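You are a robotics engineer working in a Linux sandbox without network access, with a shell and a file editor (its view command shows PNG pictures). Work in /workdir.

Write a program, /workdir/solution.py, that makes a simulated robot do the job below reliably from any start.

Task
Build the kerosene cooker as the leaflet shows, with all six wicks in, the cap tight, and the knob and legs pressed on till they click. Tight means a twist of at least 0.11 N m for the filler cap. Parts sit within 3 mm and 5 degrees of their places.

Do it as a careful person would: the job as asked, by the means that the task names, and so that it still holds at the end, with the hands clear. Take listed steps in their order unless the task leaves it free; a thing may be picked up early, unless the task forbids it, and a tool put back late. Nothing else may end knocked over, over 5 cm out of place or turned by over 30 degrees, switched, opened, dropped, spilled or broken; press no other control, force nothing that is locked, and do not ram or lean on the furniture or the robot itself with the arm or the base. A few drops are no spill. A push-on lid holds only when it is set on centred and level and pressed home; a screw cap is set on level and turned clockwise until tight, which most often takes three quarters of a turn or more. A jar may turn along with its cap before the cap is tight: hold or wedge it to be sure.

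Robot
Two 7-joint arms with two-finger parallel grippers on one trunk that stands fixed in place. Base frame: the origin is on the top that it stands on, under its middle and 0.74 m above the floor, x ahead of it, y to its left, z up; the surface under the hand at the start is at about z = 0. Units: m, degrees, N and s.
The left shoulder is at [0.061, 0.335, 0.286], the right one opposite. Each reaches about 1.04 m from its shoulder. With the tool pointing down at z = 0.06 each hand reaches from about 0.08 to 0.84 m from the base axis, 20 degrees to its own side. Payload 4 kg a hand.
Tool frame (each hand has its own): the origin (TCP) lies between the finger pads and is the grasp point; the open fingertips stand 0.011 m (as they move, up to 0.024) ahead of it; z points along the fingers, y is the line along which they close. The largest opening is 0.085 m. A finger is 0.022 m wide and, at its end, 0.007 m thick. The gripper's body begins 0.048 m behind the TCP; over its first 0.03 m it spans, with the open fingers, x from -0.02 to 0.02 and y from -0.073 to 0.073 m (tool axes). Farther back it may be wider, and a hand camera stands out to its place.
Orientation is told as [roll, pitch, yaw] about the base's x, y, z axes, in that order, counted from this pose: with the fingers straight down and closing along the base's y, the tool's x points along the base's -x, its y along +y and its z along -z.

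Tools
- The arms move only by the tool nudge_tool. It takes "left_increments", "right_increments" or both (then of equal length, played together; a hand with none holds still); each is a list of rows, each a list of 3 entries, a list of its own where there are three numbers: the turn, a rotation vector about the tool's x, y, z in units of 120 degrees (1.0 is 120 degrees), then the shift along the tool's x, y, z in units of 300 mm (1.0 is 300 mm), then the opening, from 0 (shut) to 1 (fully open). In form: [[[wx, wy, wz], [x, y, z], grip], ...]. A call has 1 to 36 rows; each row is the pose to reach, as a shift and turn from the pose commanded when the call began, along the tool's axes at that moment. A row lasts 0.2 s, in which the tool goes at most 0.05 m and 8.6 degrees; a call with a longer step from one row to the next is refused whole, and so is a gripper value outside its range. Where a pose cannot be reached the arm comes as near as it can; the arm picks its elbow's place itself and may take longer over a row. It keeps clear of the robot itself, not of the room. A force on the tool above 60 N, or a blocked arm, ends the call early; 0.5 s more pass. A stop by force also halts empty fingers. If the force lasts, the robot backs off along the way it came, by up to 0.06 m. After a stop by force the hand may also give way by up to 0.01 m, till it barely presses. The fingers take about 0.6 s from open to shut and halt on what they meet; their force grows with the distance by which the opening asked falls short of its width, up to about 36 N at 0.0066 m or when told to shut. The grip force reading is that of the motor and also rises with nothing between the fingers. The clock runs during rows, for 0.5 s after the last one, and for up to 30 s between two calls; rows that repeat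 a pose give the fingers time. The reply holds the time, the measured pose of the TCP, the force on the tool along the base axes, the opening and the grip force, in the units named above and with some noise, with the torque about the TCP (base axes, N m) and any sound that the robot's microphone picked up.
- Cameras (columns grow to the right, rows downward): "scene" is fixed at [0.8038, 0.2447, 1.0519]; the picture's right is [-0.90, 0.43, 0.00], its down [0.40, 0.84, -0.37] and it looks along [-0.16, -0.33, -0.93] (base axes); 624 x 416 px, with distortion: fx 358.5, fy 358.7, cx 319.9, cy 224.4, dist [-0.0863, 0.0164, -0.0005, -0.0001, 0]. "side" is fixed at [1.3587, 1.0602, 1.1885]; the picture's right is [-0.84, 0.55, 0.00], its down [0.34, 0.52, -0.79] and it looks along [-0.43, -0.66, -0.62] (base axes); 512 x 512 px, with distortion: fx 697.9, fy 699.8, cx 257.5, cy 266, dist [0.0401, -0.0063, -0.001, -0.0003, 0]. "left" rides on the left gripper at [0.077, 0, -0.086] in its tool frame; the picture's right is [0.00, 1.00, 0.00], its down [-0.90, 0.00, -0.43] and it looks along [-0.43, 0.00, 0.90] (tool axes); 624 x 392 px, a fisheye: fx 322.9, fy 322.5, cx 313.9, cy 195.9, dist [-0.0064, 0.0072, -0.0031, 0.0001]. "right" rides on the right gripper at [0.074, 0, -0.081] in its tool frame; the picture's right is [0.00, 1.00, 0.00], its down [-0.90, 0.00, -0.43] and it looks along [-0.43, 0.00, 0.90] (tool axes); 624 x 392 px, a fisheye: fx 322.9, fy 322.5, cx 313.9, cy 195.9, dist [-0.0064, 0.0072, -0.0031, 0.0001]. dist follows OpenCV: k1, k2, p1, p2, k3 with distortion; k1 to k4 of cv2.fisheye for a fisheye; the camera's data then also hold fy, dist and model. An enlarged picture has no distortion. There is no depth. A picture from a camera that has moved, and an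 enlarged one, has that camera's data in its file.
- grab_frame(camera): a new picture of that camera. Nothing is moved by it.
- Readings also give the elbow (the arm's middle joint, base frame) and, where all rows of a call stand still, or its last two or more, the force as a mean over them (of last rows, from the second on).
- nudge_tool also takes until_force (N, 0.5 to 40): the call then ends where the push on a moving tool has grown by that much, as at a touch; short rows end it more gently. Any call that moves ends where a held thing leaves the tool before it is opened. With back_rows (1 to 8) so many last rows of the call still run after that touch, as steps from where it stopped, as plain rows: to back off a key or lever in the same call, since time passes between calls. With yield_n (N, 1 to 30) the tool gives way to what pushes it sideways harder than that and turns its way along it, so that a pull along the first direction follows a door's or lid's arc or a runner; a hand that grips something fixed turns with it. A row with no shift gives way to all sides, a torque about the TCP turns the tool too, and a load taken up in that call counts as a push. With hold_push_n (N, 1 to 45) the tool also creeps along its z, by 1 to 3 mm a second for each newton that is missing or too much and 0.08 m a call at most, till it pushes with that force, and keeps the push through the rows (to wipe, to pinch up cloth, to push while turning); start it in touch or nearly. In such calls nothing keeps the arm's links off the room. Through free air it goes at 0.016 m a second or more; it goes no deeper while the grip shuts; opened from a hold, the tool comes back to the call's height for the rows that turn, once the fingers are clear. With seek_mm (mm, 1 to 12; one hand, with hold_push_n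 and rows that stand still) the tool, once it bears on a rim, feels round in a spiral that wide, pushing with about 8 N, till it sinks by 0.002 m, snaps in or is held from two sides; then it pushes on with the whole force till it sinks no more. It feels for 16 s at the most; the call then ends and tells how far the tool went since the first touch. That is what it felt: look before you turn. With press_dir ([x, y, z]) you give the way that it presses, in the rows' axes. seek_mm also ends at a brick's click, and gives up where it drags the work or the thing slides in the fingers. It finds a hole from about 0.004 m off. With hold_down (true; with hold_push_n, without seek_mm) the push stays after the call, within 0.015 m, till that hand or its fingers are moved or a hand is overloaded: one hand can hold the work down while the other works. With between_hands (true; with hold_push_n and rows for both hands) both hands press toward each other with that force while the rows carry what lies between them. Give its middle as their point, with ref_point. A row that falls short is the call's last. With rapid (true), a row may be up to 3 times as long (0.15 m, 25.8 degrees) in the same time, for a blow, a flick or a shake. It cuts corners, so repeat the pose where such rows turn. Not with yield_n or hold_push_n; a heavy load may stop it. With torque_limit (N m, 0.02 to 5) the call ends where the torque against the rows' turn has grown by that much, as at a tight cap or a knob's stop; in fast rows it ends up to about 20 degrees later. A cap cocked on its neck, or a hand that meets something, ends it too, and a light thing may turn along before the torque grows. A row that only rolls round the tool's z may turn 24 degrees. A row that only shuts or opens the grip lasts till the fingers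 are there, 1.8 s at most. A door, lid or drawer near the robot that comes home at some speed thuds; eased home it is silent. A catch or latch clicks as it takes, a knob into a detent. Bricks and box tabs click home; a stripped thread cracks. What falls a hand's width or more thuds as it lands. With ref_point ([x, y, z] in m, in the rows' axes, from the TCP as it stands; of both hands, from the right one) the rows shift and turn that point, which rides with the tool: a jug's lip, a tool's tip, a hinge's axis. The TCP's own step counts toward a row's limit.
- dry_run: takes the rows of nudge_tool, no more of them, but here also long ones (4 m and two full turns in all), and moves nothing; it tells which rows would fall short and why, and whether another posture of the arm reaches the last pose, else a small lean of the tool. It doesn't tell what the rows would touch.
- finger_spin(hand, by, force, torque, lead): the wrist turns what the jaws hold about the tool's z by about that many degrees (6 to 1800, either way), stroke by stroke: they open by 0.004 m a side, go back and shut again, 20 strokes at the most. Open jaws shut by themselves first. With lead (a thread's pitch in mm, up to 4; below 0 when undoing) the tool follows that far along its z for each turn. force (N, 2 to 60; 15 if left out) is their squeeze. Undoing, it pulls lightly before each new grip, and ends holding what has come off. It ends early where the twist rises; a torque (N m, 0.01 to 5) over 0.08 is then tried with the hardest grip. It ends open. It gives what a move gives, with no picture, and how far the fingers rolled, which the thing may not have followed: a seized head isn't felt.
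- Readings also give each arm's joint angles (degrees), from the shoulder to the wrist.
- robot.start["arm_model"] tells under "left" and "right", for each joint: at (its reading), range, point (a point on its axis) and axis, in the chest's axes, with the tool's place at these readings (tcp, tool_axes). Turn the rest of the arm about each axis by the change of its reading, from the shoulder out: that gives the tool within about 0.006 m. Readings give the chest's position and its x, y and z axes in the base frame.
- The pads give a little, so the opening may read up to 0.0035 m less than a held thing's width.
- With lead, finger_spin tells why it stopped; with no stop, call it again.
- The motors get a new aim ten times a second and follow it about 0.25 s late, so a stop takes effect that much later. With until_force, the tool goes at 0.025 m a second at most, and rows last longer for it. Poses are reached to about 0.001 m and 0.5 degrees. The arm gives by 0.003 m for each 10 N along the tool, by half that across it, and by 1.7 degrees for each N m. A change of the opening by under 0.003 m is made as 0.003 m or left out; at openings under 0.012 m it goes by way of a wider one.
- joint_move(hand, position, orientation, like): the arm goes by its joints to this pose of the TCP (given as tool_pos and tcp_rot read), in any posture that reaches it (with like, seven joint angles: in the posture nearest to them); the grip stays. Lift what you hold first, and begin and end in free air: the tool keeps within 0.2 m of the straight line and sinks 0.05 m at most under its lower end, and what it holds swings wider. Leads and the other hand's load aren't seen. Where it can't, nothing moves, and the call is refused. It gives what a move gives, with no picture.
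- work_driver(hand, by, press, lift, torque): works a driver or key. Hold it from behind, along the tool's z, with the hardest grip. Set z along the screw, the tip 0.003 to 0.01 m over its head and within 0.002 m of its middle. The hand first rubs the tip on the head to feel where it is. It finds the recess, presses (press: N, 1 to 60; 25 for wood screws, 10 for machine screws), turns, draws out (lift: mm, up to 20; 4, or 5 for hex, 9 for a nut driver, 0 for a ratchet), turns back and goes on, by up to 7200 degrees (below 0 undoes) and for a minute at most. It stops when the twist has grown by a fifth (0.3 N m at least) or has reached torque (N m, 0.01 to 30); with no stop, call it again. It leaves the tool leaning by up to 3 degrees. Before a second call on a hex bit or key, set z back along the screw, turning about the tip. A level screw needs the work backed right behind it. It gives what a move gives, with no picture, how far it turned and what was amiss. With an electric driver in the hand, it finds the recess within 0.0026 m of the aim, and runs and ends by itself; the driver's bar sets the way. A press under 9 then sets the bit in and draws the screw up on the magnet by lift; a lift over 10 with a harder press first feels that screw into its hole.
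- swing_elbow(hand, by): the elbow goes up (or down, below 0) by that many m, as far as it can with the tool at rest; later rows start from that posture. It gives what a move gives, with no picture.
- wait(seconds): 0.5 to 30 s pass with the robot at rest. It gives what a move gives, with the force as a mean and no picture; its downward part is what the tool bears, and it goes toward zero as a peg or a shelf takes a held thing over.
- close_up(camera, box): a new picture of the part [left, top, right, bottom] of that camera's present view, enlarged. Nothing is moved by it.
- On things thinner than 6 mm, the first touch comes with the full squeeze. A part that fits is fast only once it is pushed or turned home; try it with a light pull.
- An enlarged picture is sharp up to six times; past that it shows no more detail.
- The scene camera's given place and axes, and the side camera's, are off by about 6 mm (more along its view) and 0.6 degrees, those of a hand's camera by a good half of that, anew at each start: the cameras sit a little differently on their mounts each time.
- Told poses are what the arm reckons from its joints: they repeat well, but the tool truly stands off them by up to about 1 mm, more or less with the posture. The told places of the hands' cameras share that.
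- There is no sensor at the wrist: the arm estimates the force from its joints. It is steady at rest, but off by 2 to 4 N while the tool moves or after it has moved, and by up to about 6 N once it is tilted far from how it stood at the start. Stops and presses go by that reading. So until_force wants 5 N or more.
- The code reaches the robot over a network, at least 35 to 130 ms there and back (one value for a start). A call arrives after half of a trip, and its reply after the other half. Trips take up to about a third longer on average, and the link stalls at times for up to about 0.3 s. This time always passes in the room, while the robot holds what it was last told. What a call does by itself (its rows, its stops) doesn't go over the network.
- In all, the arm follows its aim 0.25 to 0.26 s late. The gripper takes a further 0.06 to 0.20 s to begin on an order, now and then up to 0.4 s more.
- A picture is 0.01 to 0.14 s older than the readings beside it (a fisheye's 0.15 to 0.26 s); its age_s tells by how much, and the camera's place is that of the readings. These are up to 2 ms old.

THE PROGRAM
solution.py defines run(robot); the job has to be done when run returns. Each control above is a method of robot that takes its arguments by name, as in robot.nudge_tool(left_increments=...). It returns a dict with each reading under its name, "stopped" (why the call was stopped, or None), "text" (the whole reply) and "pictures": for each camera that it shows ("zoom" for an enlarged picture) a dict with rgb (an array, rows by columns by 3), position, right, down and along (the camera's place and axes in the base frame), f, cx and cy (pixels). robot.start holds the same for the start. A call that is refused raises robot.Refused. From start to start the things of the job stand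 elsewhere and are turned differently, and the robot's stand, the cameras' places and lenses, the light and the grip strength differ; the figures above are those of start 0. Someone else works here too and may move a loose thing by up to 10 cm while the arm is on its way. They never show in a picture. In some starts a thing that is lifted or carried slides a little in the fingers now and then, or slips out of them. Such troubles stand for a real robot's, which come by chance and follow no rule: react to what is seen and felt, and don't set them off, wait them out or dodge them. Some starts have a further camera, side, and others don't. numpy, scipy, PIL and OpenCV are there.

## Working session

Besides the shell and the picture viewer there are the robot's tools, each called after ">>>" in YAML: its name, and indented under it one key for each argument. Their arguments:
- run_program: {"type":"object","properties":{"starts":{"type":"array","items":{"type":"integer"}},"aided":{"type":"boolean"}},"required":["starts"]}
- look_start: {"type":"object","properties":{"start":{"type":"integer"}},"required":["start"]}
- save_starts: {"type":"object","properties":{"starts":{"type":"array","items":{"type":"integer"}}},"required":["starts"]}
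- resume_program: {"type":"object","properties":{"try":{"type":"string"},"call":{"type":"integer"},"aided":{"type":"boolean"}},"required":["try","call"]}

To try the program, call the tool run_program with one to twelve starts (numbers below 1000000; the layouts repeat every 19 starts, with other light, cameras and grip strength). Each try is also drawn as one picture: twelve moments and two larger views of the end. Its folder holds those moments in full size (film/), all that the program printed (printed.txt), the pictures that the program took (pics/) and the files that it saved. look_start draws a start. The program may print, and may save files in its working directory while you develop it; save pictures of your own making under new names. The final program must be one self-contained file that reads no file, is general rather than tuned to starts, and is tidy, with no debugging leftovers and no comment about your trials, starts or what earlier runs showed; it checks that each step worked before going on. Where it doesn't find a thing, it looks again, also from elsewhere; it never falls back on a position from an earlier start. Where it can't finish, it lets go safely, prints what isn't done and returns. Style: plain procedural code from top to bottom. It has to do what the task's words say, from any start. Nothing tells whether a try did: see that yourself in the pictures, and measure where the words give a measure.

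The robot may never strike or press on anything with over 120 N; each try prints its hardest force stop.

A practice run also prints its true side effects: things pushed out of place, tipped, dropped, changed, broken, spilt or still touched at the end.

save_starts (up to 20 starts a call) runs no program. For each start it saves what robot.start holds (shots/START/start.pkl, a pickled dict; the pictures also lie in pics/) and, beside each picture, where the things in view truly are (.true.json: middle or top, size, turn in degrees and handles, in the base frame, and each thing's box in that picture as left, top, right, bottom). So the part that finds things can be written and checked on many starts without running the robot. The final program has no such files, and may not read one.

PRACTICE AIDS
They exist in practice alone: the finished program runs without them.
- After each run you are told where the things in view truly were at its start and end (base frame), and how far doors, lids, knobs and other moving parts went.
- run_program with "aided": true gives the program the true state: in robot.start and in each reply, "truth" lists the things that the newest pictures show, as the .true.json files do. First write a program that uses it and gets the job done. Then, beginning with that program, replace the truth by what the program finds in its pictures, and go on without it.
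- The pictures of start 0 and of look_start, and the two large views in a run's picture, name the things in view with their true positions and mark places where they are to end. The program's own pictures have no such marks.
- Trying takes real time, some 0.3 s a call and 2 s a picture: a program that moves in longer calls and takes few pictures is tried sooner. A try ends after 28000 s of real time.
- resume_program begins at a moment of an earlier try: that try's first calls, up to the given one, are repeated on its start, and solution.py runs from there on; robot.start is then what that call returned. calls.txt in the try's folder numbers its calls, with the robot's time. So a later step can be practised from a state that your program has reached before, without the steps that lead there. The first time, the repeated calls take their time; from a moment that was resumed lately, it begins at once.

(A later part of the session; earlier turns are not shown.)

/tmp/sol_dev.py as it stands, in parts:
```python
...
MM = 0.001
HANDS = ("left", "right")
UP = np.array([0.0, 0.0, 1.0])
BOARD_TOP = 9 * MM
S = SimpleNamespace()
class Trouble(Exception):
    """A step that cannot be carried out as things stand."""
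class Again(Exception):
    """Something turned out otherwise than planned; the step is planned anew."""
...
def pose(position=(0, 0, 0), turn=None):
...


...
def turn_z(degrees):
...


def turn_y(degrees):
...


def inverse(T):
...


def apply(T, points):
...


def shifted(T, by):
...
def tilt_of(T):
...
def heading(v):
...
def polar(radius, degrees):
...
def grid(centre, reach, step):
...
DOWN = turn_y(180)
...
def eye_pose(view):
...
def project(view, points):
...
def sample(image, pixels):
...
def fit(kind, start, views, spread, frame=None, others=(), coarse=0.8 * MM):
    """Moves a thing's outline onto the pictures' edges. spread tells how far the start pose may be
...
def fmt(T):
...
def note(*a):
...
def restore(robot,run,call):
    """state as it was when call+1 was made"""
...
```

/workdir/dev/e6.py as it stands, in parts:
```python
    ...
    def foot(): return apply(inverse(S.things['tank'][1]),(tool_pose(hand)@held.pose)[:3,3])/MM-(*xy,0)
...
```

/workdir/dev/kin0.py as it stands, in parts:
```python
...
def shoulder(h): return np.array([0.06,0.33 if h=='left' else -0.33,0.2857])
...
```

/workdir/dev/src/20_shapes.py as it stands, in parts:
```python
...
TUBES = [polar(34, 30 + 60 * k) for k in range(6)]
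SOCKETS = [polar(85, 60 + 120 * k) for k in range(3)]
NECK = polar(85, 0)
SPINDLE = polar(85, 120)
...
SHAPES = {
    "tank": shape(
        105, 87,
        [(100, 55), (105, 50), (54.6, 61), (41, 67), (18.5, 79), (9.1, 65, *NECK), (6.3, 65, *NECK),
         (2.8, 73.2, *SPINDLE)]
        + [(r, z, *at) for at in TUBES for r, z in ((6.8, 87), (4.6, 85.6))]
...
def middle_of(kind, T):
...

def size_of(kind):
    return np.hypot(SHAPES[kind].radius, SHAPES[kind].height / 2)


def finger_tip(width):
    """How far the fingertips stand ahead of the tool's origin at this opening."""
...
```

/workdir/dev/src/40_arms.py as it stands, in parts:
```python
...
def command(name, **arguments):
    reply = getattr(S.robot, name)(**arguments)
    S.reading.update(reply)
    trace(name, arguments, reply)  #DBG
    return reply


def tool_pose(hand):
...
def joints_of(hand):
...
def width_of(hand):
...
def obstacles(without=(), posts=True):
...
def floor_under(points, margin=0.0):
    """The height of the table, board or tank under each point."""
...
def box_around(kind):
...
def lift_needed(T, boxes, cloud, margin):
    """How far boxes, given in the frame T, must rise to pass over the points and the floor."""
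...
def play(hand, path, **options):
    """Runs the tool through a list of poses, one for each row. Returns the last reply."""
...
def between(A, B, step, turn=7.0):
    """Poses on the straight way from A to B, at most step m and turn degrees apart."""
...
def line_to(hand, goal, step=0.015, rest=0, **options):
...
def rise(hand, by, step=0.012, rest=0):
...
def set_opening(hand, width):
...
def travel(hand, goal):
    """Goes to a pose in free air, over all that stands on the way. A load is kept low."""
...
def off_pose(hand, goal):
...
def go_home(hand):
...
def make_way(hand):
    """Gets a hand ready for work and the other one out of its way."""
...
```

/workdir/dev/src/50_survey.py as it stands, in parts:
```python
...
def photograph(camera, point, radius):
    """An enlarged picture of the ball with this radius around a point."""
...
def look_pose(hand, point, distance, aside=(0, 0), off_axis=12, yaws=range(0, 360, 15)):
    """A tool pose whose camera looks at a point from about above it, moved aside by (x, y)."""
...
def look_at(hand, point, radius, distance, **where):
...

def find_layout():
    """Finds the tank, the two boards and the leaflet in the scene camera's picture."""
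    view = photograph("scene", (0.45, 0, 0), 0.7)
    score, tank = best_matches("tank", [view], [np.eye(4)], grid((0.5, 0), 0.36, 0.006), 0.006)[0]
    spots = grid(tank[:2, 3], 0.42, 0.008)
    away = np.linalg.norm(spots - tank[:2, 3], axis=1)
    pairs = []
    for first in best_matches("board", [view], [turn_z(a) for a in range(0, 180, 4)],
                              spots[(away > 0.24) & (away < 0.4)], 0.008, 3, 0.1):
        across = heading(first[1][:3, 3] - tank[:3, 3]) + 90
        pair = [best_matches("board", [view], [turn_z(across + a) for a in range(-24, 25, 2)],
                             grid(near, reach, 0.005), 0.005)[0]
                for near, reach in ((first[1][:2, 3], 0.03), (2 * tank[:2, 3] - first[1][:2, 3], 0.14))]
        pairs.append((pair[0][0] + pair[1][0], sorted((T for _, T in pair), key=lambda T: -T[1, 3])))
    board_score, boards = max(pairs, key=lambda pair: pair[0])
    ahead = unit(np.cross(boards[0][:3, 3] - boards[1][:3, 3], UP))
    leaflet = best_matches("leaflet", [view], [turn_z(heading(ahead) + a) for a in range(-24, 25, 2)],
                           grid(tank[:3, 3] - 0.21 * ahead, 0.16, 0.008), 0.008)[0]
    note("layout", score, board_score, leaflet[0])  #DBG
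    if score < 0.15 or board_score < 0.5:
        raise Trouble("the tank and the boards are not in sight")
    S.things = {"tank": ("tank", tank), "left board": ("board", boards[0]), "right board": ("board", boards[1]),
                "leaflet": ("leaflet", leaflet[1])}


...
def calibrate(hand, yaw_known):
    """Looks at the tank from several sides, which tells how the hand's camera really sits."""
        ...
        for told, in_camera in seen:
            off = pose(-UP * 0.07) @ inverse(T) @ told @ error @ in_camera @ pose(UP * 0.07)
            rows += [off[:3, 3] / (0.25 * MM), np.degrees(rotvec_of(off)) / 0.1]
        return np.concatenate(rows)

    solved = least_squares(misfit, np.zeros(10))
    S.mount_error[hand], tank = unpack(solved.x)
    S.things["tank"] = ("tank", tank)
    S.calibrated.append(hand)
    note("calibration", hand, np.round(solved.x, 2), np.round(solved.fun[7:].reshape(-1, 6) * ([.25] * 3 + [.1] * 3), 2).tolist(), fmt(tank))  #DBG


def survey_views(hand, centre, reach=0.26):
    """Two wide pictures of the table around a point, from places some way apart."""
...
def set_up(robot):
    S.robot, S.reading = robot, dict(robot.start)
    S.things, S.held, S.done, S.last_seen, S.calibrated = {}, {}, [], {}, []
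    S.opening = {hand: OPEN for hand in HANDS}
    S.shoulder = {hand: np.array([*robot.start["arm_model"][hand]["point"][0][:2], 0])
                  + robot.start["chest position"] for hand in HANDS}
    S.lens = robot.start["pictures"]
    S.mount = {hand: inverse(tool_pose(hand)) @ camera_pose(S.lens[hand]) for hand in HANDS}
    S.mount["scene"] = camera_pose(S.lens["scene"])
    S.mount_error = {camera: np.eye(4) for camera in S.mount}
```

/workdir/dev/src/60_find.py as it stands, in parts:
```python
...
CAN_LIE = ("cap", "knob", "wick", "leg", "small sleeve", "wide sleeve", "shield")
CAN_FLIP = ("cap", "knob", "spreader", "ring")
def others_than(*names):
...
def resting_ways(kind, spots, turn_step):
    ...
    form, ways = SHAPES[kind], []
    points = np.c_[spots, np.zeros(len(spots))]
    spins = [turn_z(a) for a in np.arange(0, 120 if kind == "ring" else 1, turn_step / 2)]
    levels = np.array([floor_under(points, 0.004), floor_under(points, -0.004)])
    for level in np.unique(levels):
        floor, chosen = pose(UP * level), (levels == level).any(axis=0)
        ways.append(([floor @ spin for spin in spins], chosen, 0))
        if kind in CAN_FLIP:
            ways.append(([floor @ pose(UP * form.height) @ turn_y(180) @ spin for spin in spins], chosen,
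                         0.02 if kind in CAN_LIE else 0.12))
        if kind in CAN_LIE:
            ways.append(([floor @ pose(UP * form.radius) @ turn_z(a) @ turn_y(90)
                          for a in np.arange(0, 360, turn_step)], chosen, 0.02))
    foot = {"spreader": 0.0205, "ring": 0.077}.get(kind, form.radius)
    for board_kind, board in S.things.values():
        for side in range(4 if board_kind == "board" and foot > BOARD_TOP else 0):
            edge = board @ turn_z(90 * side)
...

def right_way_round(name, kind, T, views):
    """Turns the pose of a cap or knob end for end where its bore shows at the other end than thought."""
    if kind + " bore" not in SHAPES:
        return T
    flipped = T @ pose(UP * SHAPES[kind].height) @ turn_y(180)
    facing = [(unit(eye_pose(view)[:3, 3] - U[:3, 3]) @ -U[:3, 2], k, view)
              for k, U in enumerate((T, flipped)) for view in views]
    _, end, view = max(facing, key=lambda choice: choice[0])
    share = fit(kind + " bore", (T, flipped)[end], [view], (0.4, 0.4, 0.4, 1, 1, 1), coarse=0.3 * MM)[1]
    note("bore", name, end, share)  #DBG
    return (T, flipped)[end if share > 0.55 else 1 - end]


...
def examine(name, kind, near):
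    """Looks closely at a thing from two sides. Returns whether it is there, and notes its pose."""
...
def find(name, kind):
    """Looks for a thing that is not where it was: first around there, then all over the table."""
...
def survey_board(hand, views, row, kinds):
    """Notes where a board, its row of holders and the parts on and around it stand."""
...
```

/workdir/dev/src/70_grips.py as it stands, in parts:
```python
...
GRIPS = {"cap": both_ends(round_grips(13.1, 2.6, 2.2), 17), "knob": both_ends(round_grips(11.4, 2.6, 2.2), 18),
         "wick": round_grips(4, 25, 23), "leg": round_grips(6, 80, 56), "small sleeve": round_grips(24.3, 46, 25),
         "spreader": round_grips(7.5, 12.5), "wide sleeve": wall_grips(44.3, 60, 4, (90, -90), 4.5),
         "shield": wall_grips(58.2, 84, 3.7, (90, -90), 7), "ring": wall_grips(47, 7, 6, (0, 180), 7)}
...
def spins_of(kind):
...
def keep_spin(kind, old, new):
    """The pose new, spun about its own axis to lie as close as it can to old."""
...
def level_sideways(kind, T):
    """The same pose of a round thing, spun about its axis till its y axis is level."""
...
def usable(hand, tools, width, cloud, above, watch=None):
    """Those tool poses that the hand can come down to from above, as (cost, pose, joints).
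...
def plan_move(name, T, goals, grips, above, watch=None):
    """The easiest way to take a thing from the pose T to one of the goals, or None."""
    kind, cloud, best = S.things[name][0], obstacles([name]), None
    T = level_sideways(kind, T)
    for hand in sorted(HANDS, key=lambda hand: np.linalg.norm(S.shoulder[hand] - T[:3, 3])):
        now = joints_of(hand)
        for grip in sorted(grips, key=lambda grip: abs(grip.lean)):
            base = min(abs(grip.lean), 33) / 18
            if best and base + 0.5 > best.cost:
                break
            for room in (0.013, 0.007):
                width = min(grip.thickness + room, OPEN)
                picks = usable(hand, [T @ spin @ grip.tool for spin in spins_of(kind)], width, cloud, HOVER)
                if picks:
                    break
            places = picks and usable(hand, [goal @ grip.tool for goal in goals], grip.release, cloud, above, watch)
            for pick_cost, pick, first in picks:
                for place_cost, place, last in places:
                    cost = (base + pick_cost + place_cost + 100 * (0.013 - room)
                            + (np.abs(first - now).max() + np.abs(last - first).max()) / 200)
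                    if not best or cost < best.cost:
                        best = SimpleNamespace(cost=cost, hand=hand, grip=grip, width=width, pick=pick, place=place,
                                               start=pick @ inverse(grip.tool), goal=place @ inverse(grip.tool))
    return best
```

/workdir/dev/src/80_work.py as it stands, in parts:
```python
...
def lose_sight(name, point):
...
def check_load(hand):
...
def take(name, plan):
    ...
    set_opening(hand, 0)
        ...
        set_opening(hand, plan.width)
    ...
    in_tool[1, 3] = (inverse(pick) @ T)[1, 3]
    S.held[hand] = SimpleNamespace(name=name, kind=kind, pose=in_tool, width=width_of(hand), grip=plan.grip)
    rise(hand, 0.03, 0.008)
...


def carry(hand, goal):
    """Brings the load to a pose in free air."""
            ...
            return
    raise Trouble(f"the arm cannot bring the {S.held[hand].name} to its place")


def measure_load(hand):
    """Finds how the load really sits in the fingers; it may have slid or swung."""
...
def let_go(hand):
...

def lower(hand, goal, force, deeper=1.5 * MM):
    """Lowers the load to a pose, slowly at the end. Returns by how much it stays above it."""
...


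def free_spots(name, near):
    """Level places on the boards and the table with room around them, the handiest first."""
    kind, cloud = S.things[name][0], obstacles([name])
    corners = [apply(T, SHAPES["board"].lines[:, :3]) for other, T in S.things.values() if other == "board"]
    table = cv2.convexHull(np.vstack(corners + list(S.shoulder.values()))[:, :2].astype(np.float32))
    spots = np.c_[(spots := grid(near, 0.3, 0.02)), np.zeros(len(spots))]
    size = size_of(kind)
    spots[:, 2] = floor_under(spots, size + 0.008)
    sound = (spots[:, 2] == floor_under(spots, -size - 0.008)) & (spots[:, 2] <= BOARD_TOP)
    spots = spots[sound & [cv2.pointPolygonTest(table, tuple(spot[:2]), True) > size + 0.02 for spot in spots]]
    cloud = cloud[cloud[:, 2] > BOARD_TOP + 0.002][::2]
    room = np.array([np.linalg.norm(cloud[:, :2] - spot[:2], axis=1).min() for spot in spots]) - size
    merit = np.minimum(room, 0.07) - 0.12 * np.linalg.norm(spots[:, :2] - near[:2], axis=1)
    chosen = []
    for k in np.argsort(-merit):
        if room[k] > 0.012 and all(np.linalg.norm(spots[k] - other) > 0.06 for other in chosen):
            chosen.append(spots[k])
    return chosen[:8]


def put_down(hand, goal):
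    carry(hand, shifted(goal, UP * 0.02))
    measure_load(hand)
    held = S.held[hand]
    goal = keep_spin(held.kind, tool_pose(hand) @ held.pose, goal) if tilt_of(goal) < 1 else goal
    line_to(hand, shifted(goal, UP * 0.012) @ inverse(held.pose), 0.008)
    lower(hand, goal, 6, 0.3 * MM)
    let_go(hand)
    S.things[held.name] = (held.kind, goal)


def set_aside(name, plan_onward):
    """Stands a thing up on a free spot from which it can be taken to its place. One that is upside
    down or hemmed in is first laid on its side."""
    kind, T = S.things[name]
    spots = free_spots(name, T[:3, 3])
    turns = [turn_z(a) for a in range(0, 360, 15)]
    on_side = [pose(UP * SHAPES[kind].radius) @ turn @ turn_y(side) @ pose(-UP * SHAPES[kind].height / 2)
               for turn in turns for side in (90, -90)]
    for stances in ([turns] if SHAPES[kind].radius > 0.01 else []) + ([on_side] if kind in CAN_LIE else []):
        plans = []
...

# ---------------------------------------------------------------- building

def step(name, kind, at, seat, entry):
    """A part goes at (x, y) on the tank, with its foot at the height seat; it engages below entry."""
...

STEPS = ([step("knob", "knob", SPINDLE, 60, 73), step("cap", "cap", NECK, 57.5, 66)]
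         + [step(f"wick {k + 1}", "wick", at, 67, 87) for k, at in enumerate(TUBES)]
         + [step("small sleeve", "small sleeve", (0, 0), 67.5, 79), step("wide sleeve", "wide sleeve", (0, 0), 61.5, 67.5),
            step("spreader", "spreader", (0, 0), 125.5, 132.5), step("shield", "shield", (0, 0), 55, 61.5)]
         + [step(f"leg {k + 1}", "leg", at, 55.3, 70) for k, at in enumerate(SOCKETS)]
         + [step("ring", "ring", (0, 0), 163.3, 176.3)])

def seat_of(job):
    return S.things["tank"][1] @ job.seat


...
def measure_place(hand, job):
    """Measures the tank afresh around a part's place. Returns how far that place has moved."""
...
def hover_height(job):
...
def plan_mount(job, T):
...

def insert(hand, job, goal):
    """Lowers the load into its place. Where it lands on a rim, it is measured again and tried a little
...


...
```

View /tmp/a.png

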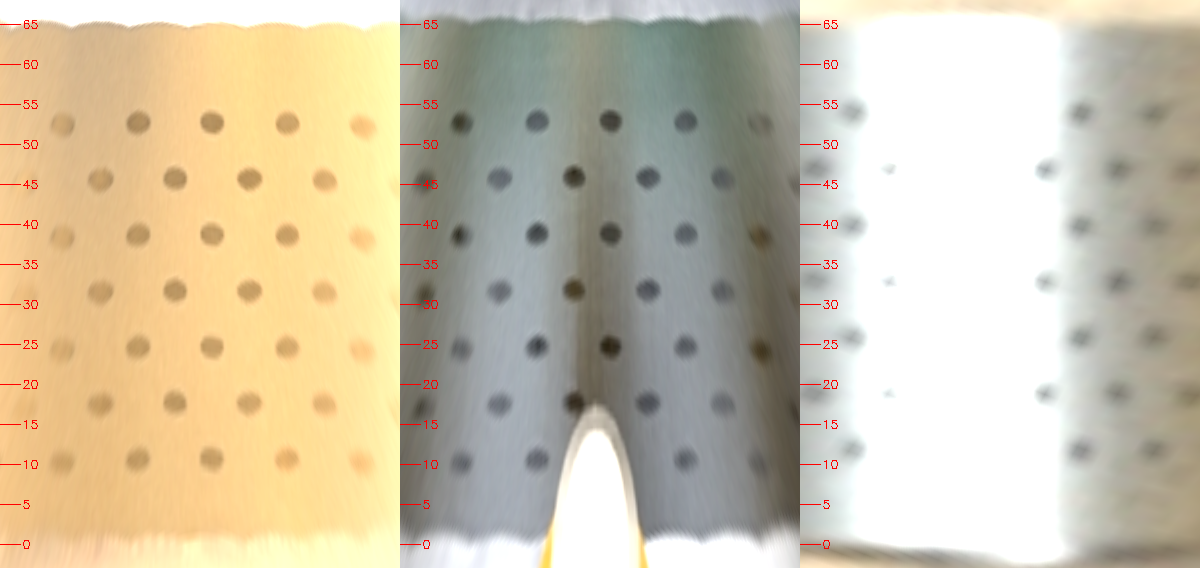

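```bash
cd /workdir/dev; python3 - <<'E'
def sub(p,a,b):
    s=open(p).read(); assert s.count(a)==1,(p,a,s.count(a)); open(p,'w').write(s.replace(a,b))
sub('src/40_arms.py','''    S.reading.update(reply)
''','''    S.reading.update(reply)
    S.clicks += any(sound in str(reply.get("heard", "")) for sound in ("snap", "click"))
''')
sub('src/50_survey.py','S.last_seen, S.calibrated = {}, {}, [], {}, []','S.last_seen, S.calibrated, S.clicks = {}, {}, [], {}, [], 0')
sub('src/50_survey.py','''def find_layout():
    """Finds the tank, the two boards and the leaflet in the scene camera's picture."""
    view = photograph("scene", (0.45, 0, 0), 0.7)
''','''def find_layout(camera):
    """Finds the tank, the two boards and the leaflet in a picture of the whole table."""
    for hand in HANDS:
        go_home(hand)
    ahead = np.array([0.45, 0, 0])
    view = photograph(camera, ahead, 0.7) if camera == "scene" else look_at(camera, ahead, 0.7, 0.55)
''')
sub('src/20_shapes.py','''def size_of(kind):''','''def end_for_end(kind, T):
    return T @ pose(UP * SHAPES[kind].height) @ turn_y(180)


def size_of(kind):''')
sub('src/60_find.py','''def right_way_round(name, kind, T, views):
    """Turns the pose of a cap or knob end for end where its bore shows at the other end than thought."""
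    if kind + " bore" not in SHAPES:
        return T
    flipped = T @ pose(UP * SHAPES[kind].height) @ turn_y(180)
''','''def hole_rows_brightness(T, views):
    """How bright the small sleeve is where its rows of holes should run; they lie nearer its foot."""
    shades = []
    for view in views:
        facing = heading(apply(inverse(T), eye_pose(view)[:3, 3]))
        points = [(*polar(24.45, facing + a), 10.3 + 7 * row) for a in range(-40, 41, 2) for row in range(7)]
        shades.append(np.log(sample(view.rgb, project(view, apply(T, np.array(points) * MM))[None]) + 10).mean())
    return np.mean(shades)


def right_way_round(name, kind, T, views):
    """Turns a thing's pose end for end where its bore or its holes show that it lies the other way."""
    flipped = end_for_end(kind, T)
    if kind == "small sleeve" and tilt_of(T) > 45:
        note("holes", hole_rows_brightness(T, views), hole_rows_brightness(flipped, views))  #DBG
        return min((T, flipped), key=lambda U: hole_rows_brightness(U, views))
    if kind + " bore" not in SHAPES:
        return T
''')
sub('src/60_find.py','''[floor @ pose(UP * form.height) @ turn_y(180) @ spin for spin in spins]''','''[end_for_end(kind, floor) @ spin for spin in spins]''')
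sub('src/70_grips.py','''    T = level_sideways(kind, T)
    for hand''','''    ends = [T, end_for_end(kind, T)] if kind == "wick" else [T]
    starts = [level_sideways(kind, end) @ spin for end in ends for spin in spins_of(kind)]
    for hand''')
sub('src/70_grips.py','[T @ spin @ grip.tool for spin in spins_of(kind)]','[start @ grip.tool for start in starts]')

p='src/80_work.py'; s=open(p).read()
def cut(s,a,b): return s[s.index(a):s.index(b)]
s=s.replace("width=width_of(hand), grip=plan.grip)","width=width_of(hand), grip=plan.grip,\n                                   origin=T)")
s=s.replace('''    raise Trouble(f"the arm cannot bring''','''    raise Again(f"the arm cannot bring''')
s=s.replace(cut(s,'def lower(','def free_spots'),'''def load_pose(hand):
    return tool_pose(hand) @ S.held[hand].pose


def lower(hand, goal, force, deeper):
    """Lowers the load to a pose, slowly at the end, and stops where it bears on something."""
    tool = goal @ inverse(S.held[hand].pose)
    start, end = tool_pose(hand), shifted(tool, -UP * deeper)
    near = shifted(tool, UP * min(0.024, start[2, 3] - tool[2, 3]))
    reply = play(hand, between(start, near, 0.004) + between(near, end, 0.002) + [end], until_force=force)
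    check_load(hand)
    note("lowered", np.round((load_pose(hand) - goal)[:3, 3] / MM, 1), bool(reply["stopped"]), reply[hand + "_wrist_force"], reply.get("heard", ""))  #DBG


''')
s=s.replace(cut(s,'def free_spots','# ---------------------------------------------------------------- building'),'''def free_spots(name, near):
    """Level places on the boards and the table with room around them, the handiest first."""
    kind, cloud = S.things[name][0], obstacles([name])
    corners = [apply(T, SHAPES["board"].lines[:, :3]) for other, T in S.things.values() if other == "board"]
    table = cv2.convexHull(np.vstack(corners + list(S.shoulder.values()))[:, :2].astype(np.float32))
    size, spots = size_of(kind), grid(near, 0.44, 0.02) @ np.eye(2, 3)
    inside = np.array([cv2.pointPolygonTest(table, tuple(spot[:2]), True) for spot in spots]) - size
    spots[:, 2] = floor_under(spots, size + 0.008)
    level = (spots[:, 2] == floor_under(spots, -size - 0.008)) & (spots[:, 2] <= BOARD_TOP)
    away = np.linalg.norm(spots[:, :2] - near[:2], axis=1)
    sound = level & ((inside > 0.02) | (away < MM))
    spots, cloud = spots[sound], cloud[cloud[:, 2] > BOARD_TOP + 0.002][::2]
    gaps = np.linalg.norm(spots[:, None, :2] - cloud[:, :2], axis=2)
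    room = gaps.min(axis=1) - size
    headroom = (gaps - 0.6 * cloud[:, 2]).min(axis=1)
    merit = np.minimum(room, 0.06) + 0.5 * np.minimum(headroom, 0.08) - 0.12 * away[sound]
    chosen = []
    for k in np.argsort(-merit):
        if room[k] > 0.012 and all(np.linalg.norm(spots[k] - other) > 0.06 for other in chosen):
            chosen.append(spots[k])
    return chosen[:8]


def put_down(hand, goal):
    held = S.held[hand]
    above = max(lift_needed(goal, box_around(held.kind), obstacles(), 0.0), 0) + 0.02
    carry(hand, shifted(goal, UP * above))
    measure_load(hand)
    goal = keep_spin(held.kind, load_pose(hand), goal)
    line_to(hand, shifted(goal, UP * (above - 0.008)) @ inverse(held.pose), 0.008)
    for _ in range(2):
        lower(hand, goal, 8, 0.3 * MM)
        if (load_pose(hand) - goal)[2, 3] < 0.003:
            break
    let_go(hand)
    S.things[held.name] = (held.kind, goal)


def put_back_loads():
    """Frees the hands by setting what they hold down where it was taken from."""
    for hand, held in list(S.held.items()):
        try:
            put_down(hand, held.origin)
        except (Again, S.robot.Refused):
            if hand in S.held:
                line_to(hand, shifted(tool_pose(hand), -UP * load_pose(hand)[2, 3]), until_force=8)
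                let_go(hand)


def set_aside(name, plan_onward):
    """Stands a thing up on a free spot from which it can be taken to its place. One that is upside
    down or hemmed in is first laid on its side, or just moved to where there is room."""
    kind, T = S.things[name]
    form, spots = SHAPES[kind], free_spots(name, middle_of(kind, T))
    upright = [turn_z(a) for a in range(0, 360, 15)]
    on_side = [pose(UP * form.radius) @ turn @ turn_y(side) @ pose(-UP * form.height / 2)
               for turn in upright for side in (90, -90)]
    upside_down = [end_for_end(kind, turn) for turn in upright]
    ladder = [upright] * (form.radius > 0.01) + [on_side] * (kind in CAN_LIE) + [upside_down] * (kind in CAN_FLIP)

    def plan_to(start, stances, spot):
        return plan_move(name, start, [shifted(stance, spot) for stance in stances], GRIPS[kind], 0.04)

    for rung, stances in enumerate(ladder):
        plans = []
        for spot in spots if tilt_of(stances[0]) > tilt_of(T) - 125 else ():
            plan = plan_to(T, stances, spot)
            onward = plan and (plan_to(plan.goal, ladder[rung - 1], spot) if rung else plan_onward(plan.goal))
            if onward:
                plans.append((plan.cost + onward.cost + 0.15 * len(plans), plan))
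            if len(plans) == 3:
                break
        if plans:
            plan = min(plans, key=lambda choice: choice[0])[1]
            note("set aside", name, fmt(plan.goal))  #DBG
            take(name, plan)
            put_down(plan.hand, plan.goal)
            return
    raise Trouble(f"there is no way to grip the {name}")


''')
s=s.replace(cut(s,'STEPS = (','def seat_of'),'''STEPS = ([step("knob", "knob", SPINDLE, 61, 73), step("cap", "cap", NECK, 57.5, 67)]
         + [step(f"wick {k + 1}", "wick", at, 67, 87) for k, at in enumerate(TUBES)]
         + [step("small sleeve", "small sleeve", (0, 0), 67, 79), step("wide sleeve", "wide sleeve", (0, 0), 61, 67),
            step("spreader", "spreader", (0, 0), 125, 132), step("shield", "shield", (0, 0), 55, 61)]
         + [step(f"leg {k + 1}", "leg", at, 55, 71) for k, at in enumerate(SOCKETS)]
         + [step("ring", "ring", (0, 0), 163, 176)])
LEFT_TO_GO = {"knob": 0.0075, "cap": 0.0062, "leg": 0.009, "wick": 0.012, "small sleeve": 0.006, "ring": 0.006}


''')
s=s[:s.index('def insert(')]+'''def feel_in(hand, job, goal):
    """Lets the load bear lightly on its place and feel round until it sinks in."""
    line_to(hand, shifted(goal, UP * (job.depth + 0.003)) @ inverse(S.held[hand].pose), 0.003, rest=1)
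    tool = tool_pose(hand)
    reply = play(hand, [tool] * 2, hold_push_n=5, seek_mm=4, press_dir=(-tool[2, :3]).tolist())
    check_load(hand)
    note("felt", np.round((load_pose(hand) - goal)[:3, 3] / MM, 1), reply["stopped"], reply.get(f"the {hand} tool went since the first touch"), reply.get("heard", ""))  #DBG


def insert(hand, job, goal):
    """Brings the load over its place, measures both and lowers it in. The knob and the cap fit so
    closely that they are felt in, as is any other part that lands on a rim."""
    held, above = S.held[hand], hover_height(job)
    in_tank = keep_spin(job.kind, inverse(S.things["tank"][1]) @ goal, job.seat)
    for attempt in range(4):
        for _ in range(3):
            hover = shifted(S.things["tank"][1] @ in_tank, UP * above)
            carry(hand, hover)
            if measure_place(hand, job) < 0.008 and not off_pose(hand, hover @ inverse(held.pose)):
                break
        measure_load(hand)
        goal = S.things["tank"][1] @ in_tank
        line_to(hand, shifted(goal, UP * (above - 0.009)) @ inverse(held.pose), 0.006)
        if job.kind in ("knob", "cap") or attempt % 2:
            lower(hand, shifted(goal, UP * (job.depth + 0.006)), 10, 0) if above > job.depth + 0.02 else None
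            feel_in(hand, job, goal)
        else:
            lower(hand, goal, 10, 1.5 * MM)
        off = (load_pose(hand) - goal)[:3, 3]
        if off[2] < LEFT_TO_GO.get(job.kind, 0.0035) and np.linalg.norm(off[:2]) < 0.007:
            return
        rise(hand, above - off[2], 0.006, rest=1)
    raise Again(f"the {job.name} does not go into its place")


def press_home(hand, job):
    """Presses a knob or leg down in the grip; it may slide in the fingers before it clicks."""
    end = shifted(tool_pose(hand), -UP * ((load_pose(hand) - seat_of(job))[2, 3] + 0.006))
    reply = line_to(hand, end, 0.001, rest=2, until_force=22)
    note("press", np.round((load_pose(hand) - seat_of(job))[:3, 3] / MM, 1), bool(reply["stopped"]), reply[hand + "_wrist_force"], reply.get("heard", ""))  #DBG


def push_on(job):
    """Presses a knob or leg down with the shut fingertips. Returns the hand that did it."""
    top = seat_of(job) @ pose(UP * SHAPES[job.kind].height)
    cloud, choices = obstacles([job.name]), []
    for hand in HANDS:
        for lean in (0, 15, -15, 28, -28):
            tips = pose((0, 3.5 * MM * (job.kind == "leg"), 0)) @ turn_y(lean) @ DOWN @ pose(
                (9.5 * MM * -np.sign(lean), 0, -finger_tip(0)))
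            tools = [top @ spin @ tips for spin in spins_of(job.kind)]
            choices += [(cost + abs(lean) / 8 + np.abs(joints - joints_of(hand)).max() / 200, hand, T)
                        for cost, T, joints in usable(hand, tools, 0, cloud, 0.03)]
    if not choices:
        raise Trouble(f"no hand can press the {job.name}")
    _, hand, T = min(choices, key=lambda choice: choice[0])
    make_way(hand)
    S.opening[hand] = 0
    travel(hand, shifted(T, UP * 0.03))
    line_to(hand, shifted(T, UP * 0.012))
    clicks = S.clicks
    for force in (25, 38):
        reply = line_to(hand, shifted(T, -UP * 0.014), 0.0015, rest=2, until_force=force)
        note("push", np.round((tool_pose(hand) - T)[:3, 3] / MM, 1), bool(reply["stopped"]), reply[hand + "_wrist_force"], reply.get("heard", ""))  #DBG
        if S.clicks > clicks:
            break
    line_to(hand, shifted(T, UP * 0.03))
    S.opening[hand] = 0.04
    rise(hand, 0.025, rest=2)
    return hand


def height_over_seat(hand, job):
    """Looks at a part in its place. Returns its pose there and how clearly it shows."""
    kind = job.kind
    seat = keep_spin(kind, S.things[job.name][1], seat_of(job))
    view = photograph(hand, middle_of(kind, seat), size_of(kind) + 0.02)
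    slack = (0.25, 0.25, 2, 0.5, 0.5, 1) if SHAPES[kind].radius < 0.015 else (0.6, 0.6, 2, 1, 1, 1)
    T, share = max((fit(kind, shifted(seat, UP * up), [view], slack, seat, others_than(job.name), coarse=1.2 * MM)
                    for up in (0, job.depth / 2)), key=lambda found: found[1])
    note("seat", job.name, share, np.round((T - seat)[:3, 3] / MM, 1), tilt_of(T))  #DBG
    return T, share


def square_up(hand, job):
    """Takes the cap anew on its neck, with the tool upright and right over it."""
    held = S.held[hand]
    cap = keep_spin("cap", load_pose(hand), pose(load_pose(hand)[:3, 3]))
    tool = keep_spin("cap", tool_pose(hand), cap @ held.grip.tool)
    if off_pose(hand, tool) or np.linalg.norm((tool_pose(hand) - tool)[:2, 3]) > 0.002:
        set_opening(hand, held.grip.release + 0.004)
        line_to(hand, shifted(tool, UP * 0.006), 0.004)
        line_to(hand, tool, 0.002, rest=1)
        set_opening(hand, 0)
        held.pose = inverse(tool_pose(hand)) @ cap


def screw_on(hand, job):
    """Turns the cap till the wrist feels it tight. One that binds long before the thread's end sits
    askew, and is undone to be set on anew."""
    square_up(hand, job)
    held, turned = S.held[hand], 0
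    for _ in range(4):
        reply = command("finger_spin", hand=hand, by=900, torque=0.18, lead=2.0)
        turned += abs(reply.get("fingers rolled", 0))
        note("spin", reply["stopped"], turned, reply.get("heard", ""), np.round((load_pose(hand) - seat_of(job))[:3, 3] / MM, 1))  #DBG
        if "twist" in str(reply["stopped"]) and turned > 560 or turned > 1700:
            break
    if "twist" in str(reply["stopped"]) and turned > 560:
        held.grip = SimpleNamespace(release=width_of(hand))
        return
    command("finger_spin", hand=hand, by=-min(turned + 180, 900), force=40, lead=-2.0)
    set_opening(hand, 0)
    line_to(hand, shifted(tool_pose(hand), UP * 0.02), 0.002, until_force=6)
    raise Again("the cap did not screw on")


def check_seat(hand, job):
    """Looks whether a part sits in its place, from a second side if in doubt; otherwise notes where it is."""
    seat, slim = seat_of(job), SHAPES[job.kind].radius < 0.015
    for second in (False, True):
        if second:
            aside = polar(0.1, heading(tool_pose(hand)[:3, 0]) + 90)
            travel(hand, look_pose(hand, middle_of(job.kind, seat), size_of(job.kind) + 0.2, aside=aside))
            measure_place(hand, job)
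        T, share = height_over_seat(hand, job)
        off = (T - seat_of(job))[:3, 3]
        if share > 0.35 and tilt_of(T) < (5 if slim else 2.5) and off[2] < (0.004 if slim else 0.0028):
            S.things[job.name] = (job.kind, keep_spin(job.kind, T, seat_of(job)))
            return
    if share < 0.35:
        lose_sight(job.name, middle_of(job.kind, seat))
    S.things[job.name] = (job.kind, T)
    raise Again(f"the {job.name} does not sit right")


def mount(job):
    if job.name not in S.things:
        find(job.name, job.kind)
    plan = plan_mount(job, S.things[job.name][1])
    if plan is None and examine(job.name, job.kind, middle_of(*S.things[job.name])):
        plan = plan_mount(job, S.things[job.name][1])
    if plan is None:
        set_aside(job.name, lambda T: plan_mount(job, T))
        raise Again(f"the {job.name} has been set down for a new grip")
    hand = plan.hand
    take(job.name, plan)
    clicks = S.clicks
    insert(hand, job, plan.goal)
    if job.kind == "cap":
        screw_on(hand, job)
    if job.kind in ("knob", "leg") and S.clicks == clicks:
        press_home(hand, job)
    let_go(hand)
    if job.kind in ("knob", "leg") and S.clicks == clicks:
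        hand = push_on(job)
    height_over_seat(hand, job) if job.kind in ("knob", "leg", "cap") else 0  #DBG
    if job.kind == "cap" or job.kind in ("knob", "leg") and S.clicks > clicks:
        S.things[job.name] = (job.kind, seat_of(job))
    else:
        check_seat(hand, job)
    if job.kind in ("knob", "leg") and S.clicks == clicks:
        print(f"the {job.name} is in its place, but was not heard to click")
    S.done.append(job.name)


def complete(job):
    for _ in range(10):
        try:
            return mount(job)
        except (Again, S.robot.Refused) as reason:
            print(reason)
            note("again:", reason)  #DBG
            put_back_loads()
    raise Trouble(f"the {job.name} could not be fitted")


def survey():
    """Finds all the things, starting from the scene camera's view or else from that of a hand."""
    for camera in ("scene",) + HANDS:
        try:
            find_layout(camera)
            for hand, row, kinds in (("right", "leg", ("shield", "wide sleeve", "small sleeve", "spreader", "cap")),
                                     ("left", "wick", ("ring", "knob"))):
                calibrate(hand, yaw_known=hand == "left")
                survey_board(hand, survey_views(hand, S.things[hand + " board"][1][:3, 3]), row, kinds)
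            return
        except Trouble as reason:
            print(reason)
    raise Trouble("the work was not found")


def run(robot):
    set_up(robot)
    try:
        survey()
        for job in STEPS:
            complete(job)
        print("the cooker is built")
    except (Trouble, robot.Refused) as reason:
        print(f"stopped: {reason}; not done:", ", ".join(job.name for job in STEPS if job.name not in S.done))
        note("stopped:", reason)  #DBG
        put_back_loads()
    for hand in HANDS:
        go_home(hand)
    note("end", len(S.done))  #DBG
'''
open(p,'w').write(s)
sub('src/50_survey.py','    S.calibrated.append(hand)\n','')
sub('src/50_survey.py','S.last_seen, S.calibrated, S.clicks = {}, {}, [], {}, [], 0','S.last_seen, S.clicks = {}, {}, [], {}, 0')
E
(python3 t13.py 17 9 > /tmp/o1 2>&1 & python3 t13.py 2 11 12 13 15 > /tmp/o2 2>&1; wait); cat /tmp/o1 /tmp/o2
```

```text
start 17: knL+0/0.6    [aside: left lean -33 top 0 -> [644.4 -105.5 22.1] tilt 90.0 hd -105 yaw 72.5]   [aside: right lean 61 top 1 -> [642.2 26.3 0.0] tilt 0.0 hd 102 yaw -75.0]caR+0/0.6 wiL+0/0.8 wiL+0/0.7 wiL+0/0.7 wiL+0/0.7 wiL+0/0.7 wiL+0/0.7    [aside: right lean 50 top 1 -> [584.5 -152.3 9.0] tilt 0.0 hd 2 yaw -45.0]smR+0/0.3 wiR+0/1.6 spR+0/0.5 shR+0/1.4 leR+0/0.7 leR+0/0.5 leR+0/1.0 riL+0/0.6 19s
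start 9: knL+0/0.9    [aside: left lean -28 top 0 -> [645.0 -124.2 13.1] tilt 90.0 hd -105 yaw 65.1]   [aside: right lean 56 top 1 -> [642.8 -132.4 0.0] tilt 0.0 hd 47 yaw -75.0]caR+0/0.5 wiL+0/0.7 wiL+0/0.7 wiL+0/0.7 wiL+0/0.8 wiL+0/0.8 wiL+0/0.8 smR+0/0.4 wiR+0/1.7 spR+0/0.5 shR+0/1.5 leR+0/0.7 leR+0/0.6 leL+0/0.8 riL+0/1.1 9s
start 2:    [aside: left lean -40 top 1 -> [454.6 375.8 9.0] tilt 0.0 hd -107 yaw 105.0]knL+0/0.5 caL+0/2.5 wiL+0/0.7 wiL+0/0.7 wiL+0/0.7 wiL+0/0.7 wiL+0/0.7 wiL+0/0.6 smR-15/1.4 wiR+0/1.7 spR+0/0.8 shR+0/1.5 leR+0/0.5 leR+0/0.5 leR+0/1.0 riL+0/0.5 6s
start 11: knL+0/1.1 caR+0/1.5 wiL+0/0.6 wiL+0/0.6 wiL+0/0.6 wiL+0/0.6 wiL+0/0.6 wiL+0/0.6 smR+0/0.4 wiR+0/1.6 spR+0/0.5 shR+0/1.4 leL+0/1.0 leR+0/0.4 leR+0/1.0 riL+0/0.5 3s
start 12: knL+0/0.8 caL+0/1.7 wiL+0/0.7 wiL+0/0.7 wiL+0/0.7 wiL+0/0.7 wiL+0/0.7 wiL+0/0.7 smR+0/0.5 wiR+0/1.7 spR+0/0.6 shR+0/1.5 leR+0/0.7 leR+0/0.7 leR+0/1.2 riL+0/0.5 4s
start 13:    [aside: left lean -40 top 1 -> [463.6 284.2 9.0] tilt 0.0 hd -90 yaw 90.0]knL+0/0.5 caR+0/1.0 wiL+0/0.6 wiL+0/0.6 wiL+0/0.7 wiL+0/1.0 wiL+0/0.7 wiL+0/0.7 smR+0/0.8 wiR+0/2.1 spR+15/2.3 shR+0/1.9 leR+0/1.1 leR+0/1.2 leR+0/0.9 riL+0/0.5 5s
start 15: knL+0/0.7 caL+0/1.6 wiL+0/0.7 wiL+0/0.7 wiL+0/0.7 wiL+0/0.7 wiL+0/0.7 wiL+0/0.6 smR+0/0.5 wiR+0/1.7 spR+28/2.8 shR+0/1.5 leR+0/0.6 leR+0/0.5 leR+0/1.0 riL+0/0.6 3s
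```

```bash
cd /workdir; python3 dev/build.py
```

```text
(no output)
```

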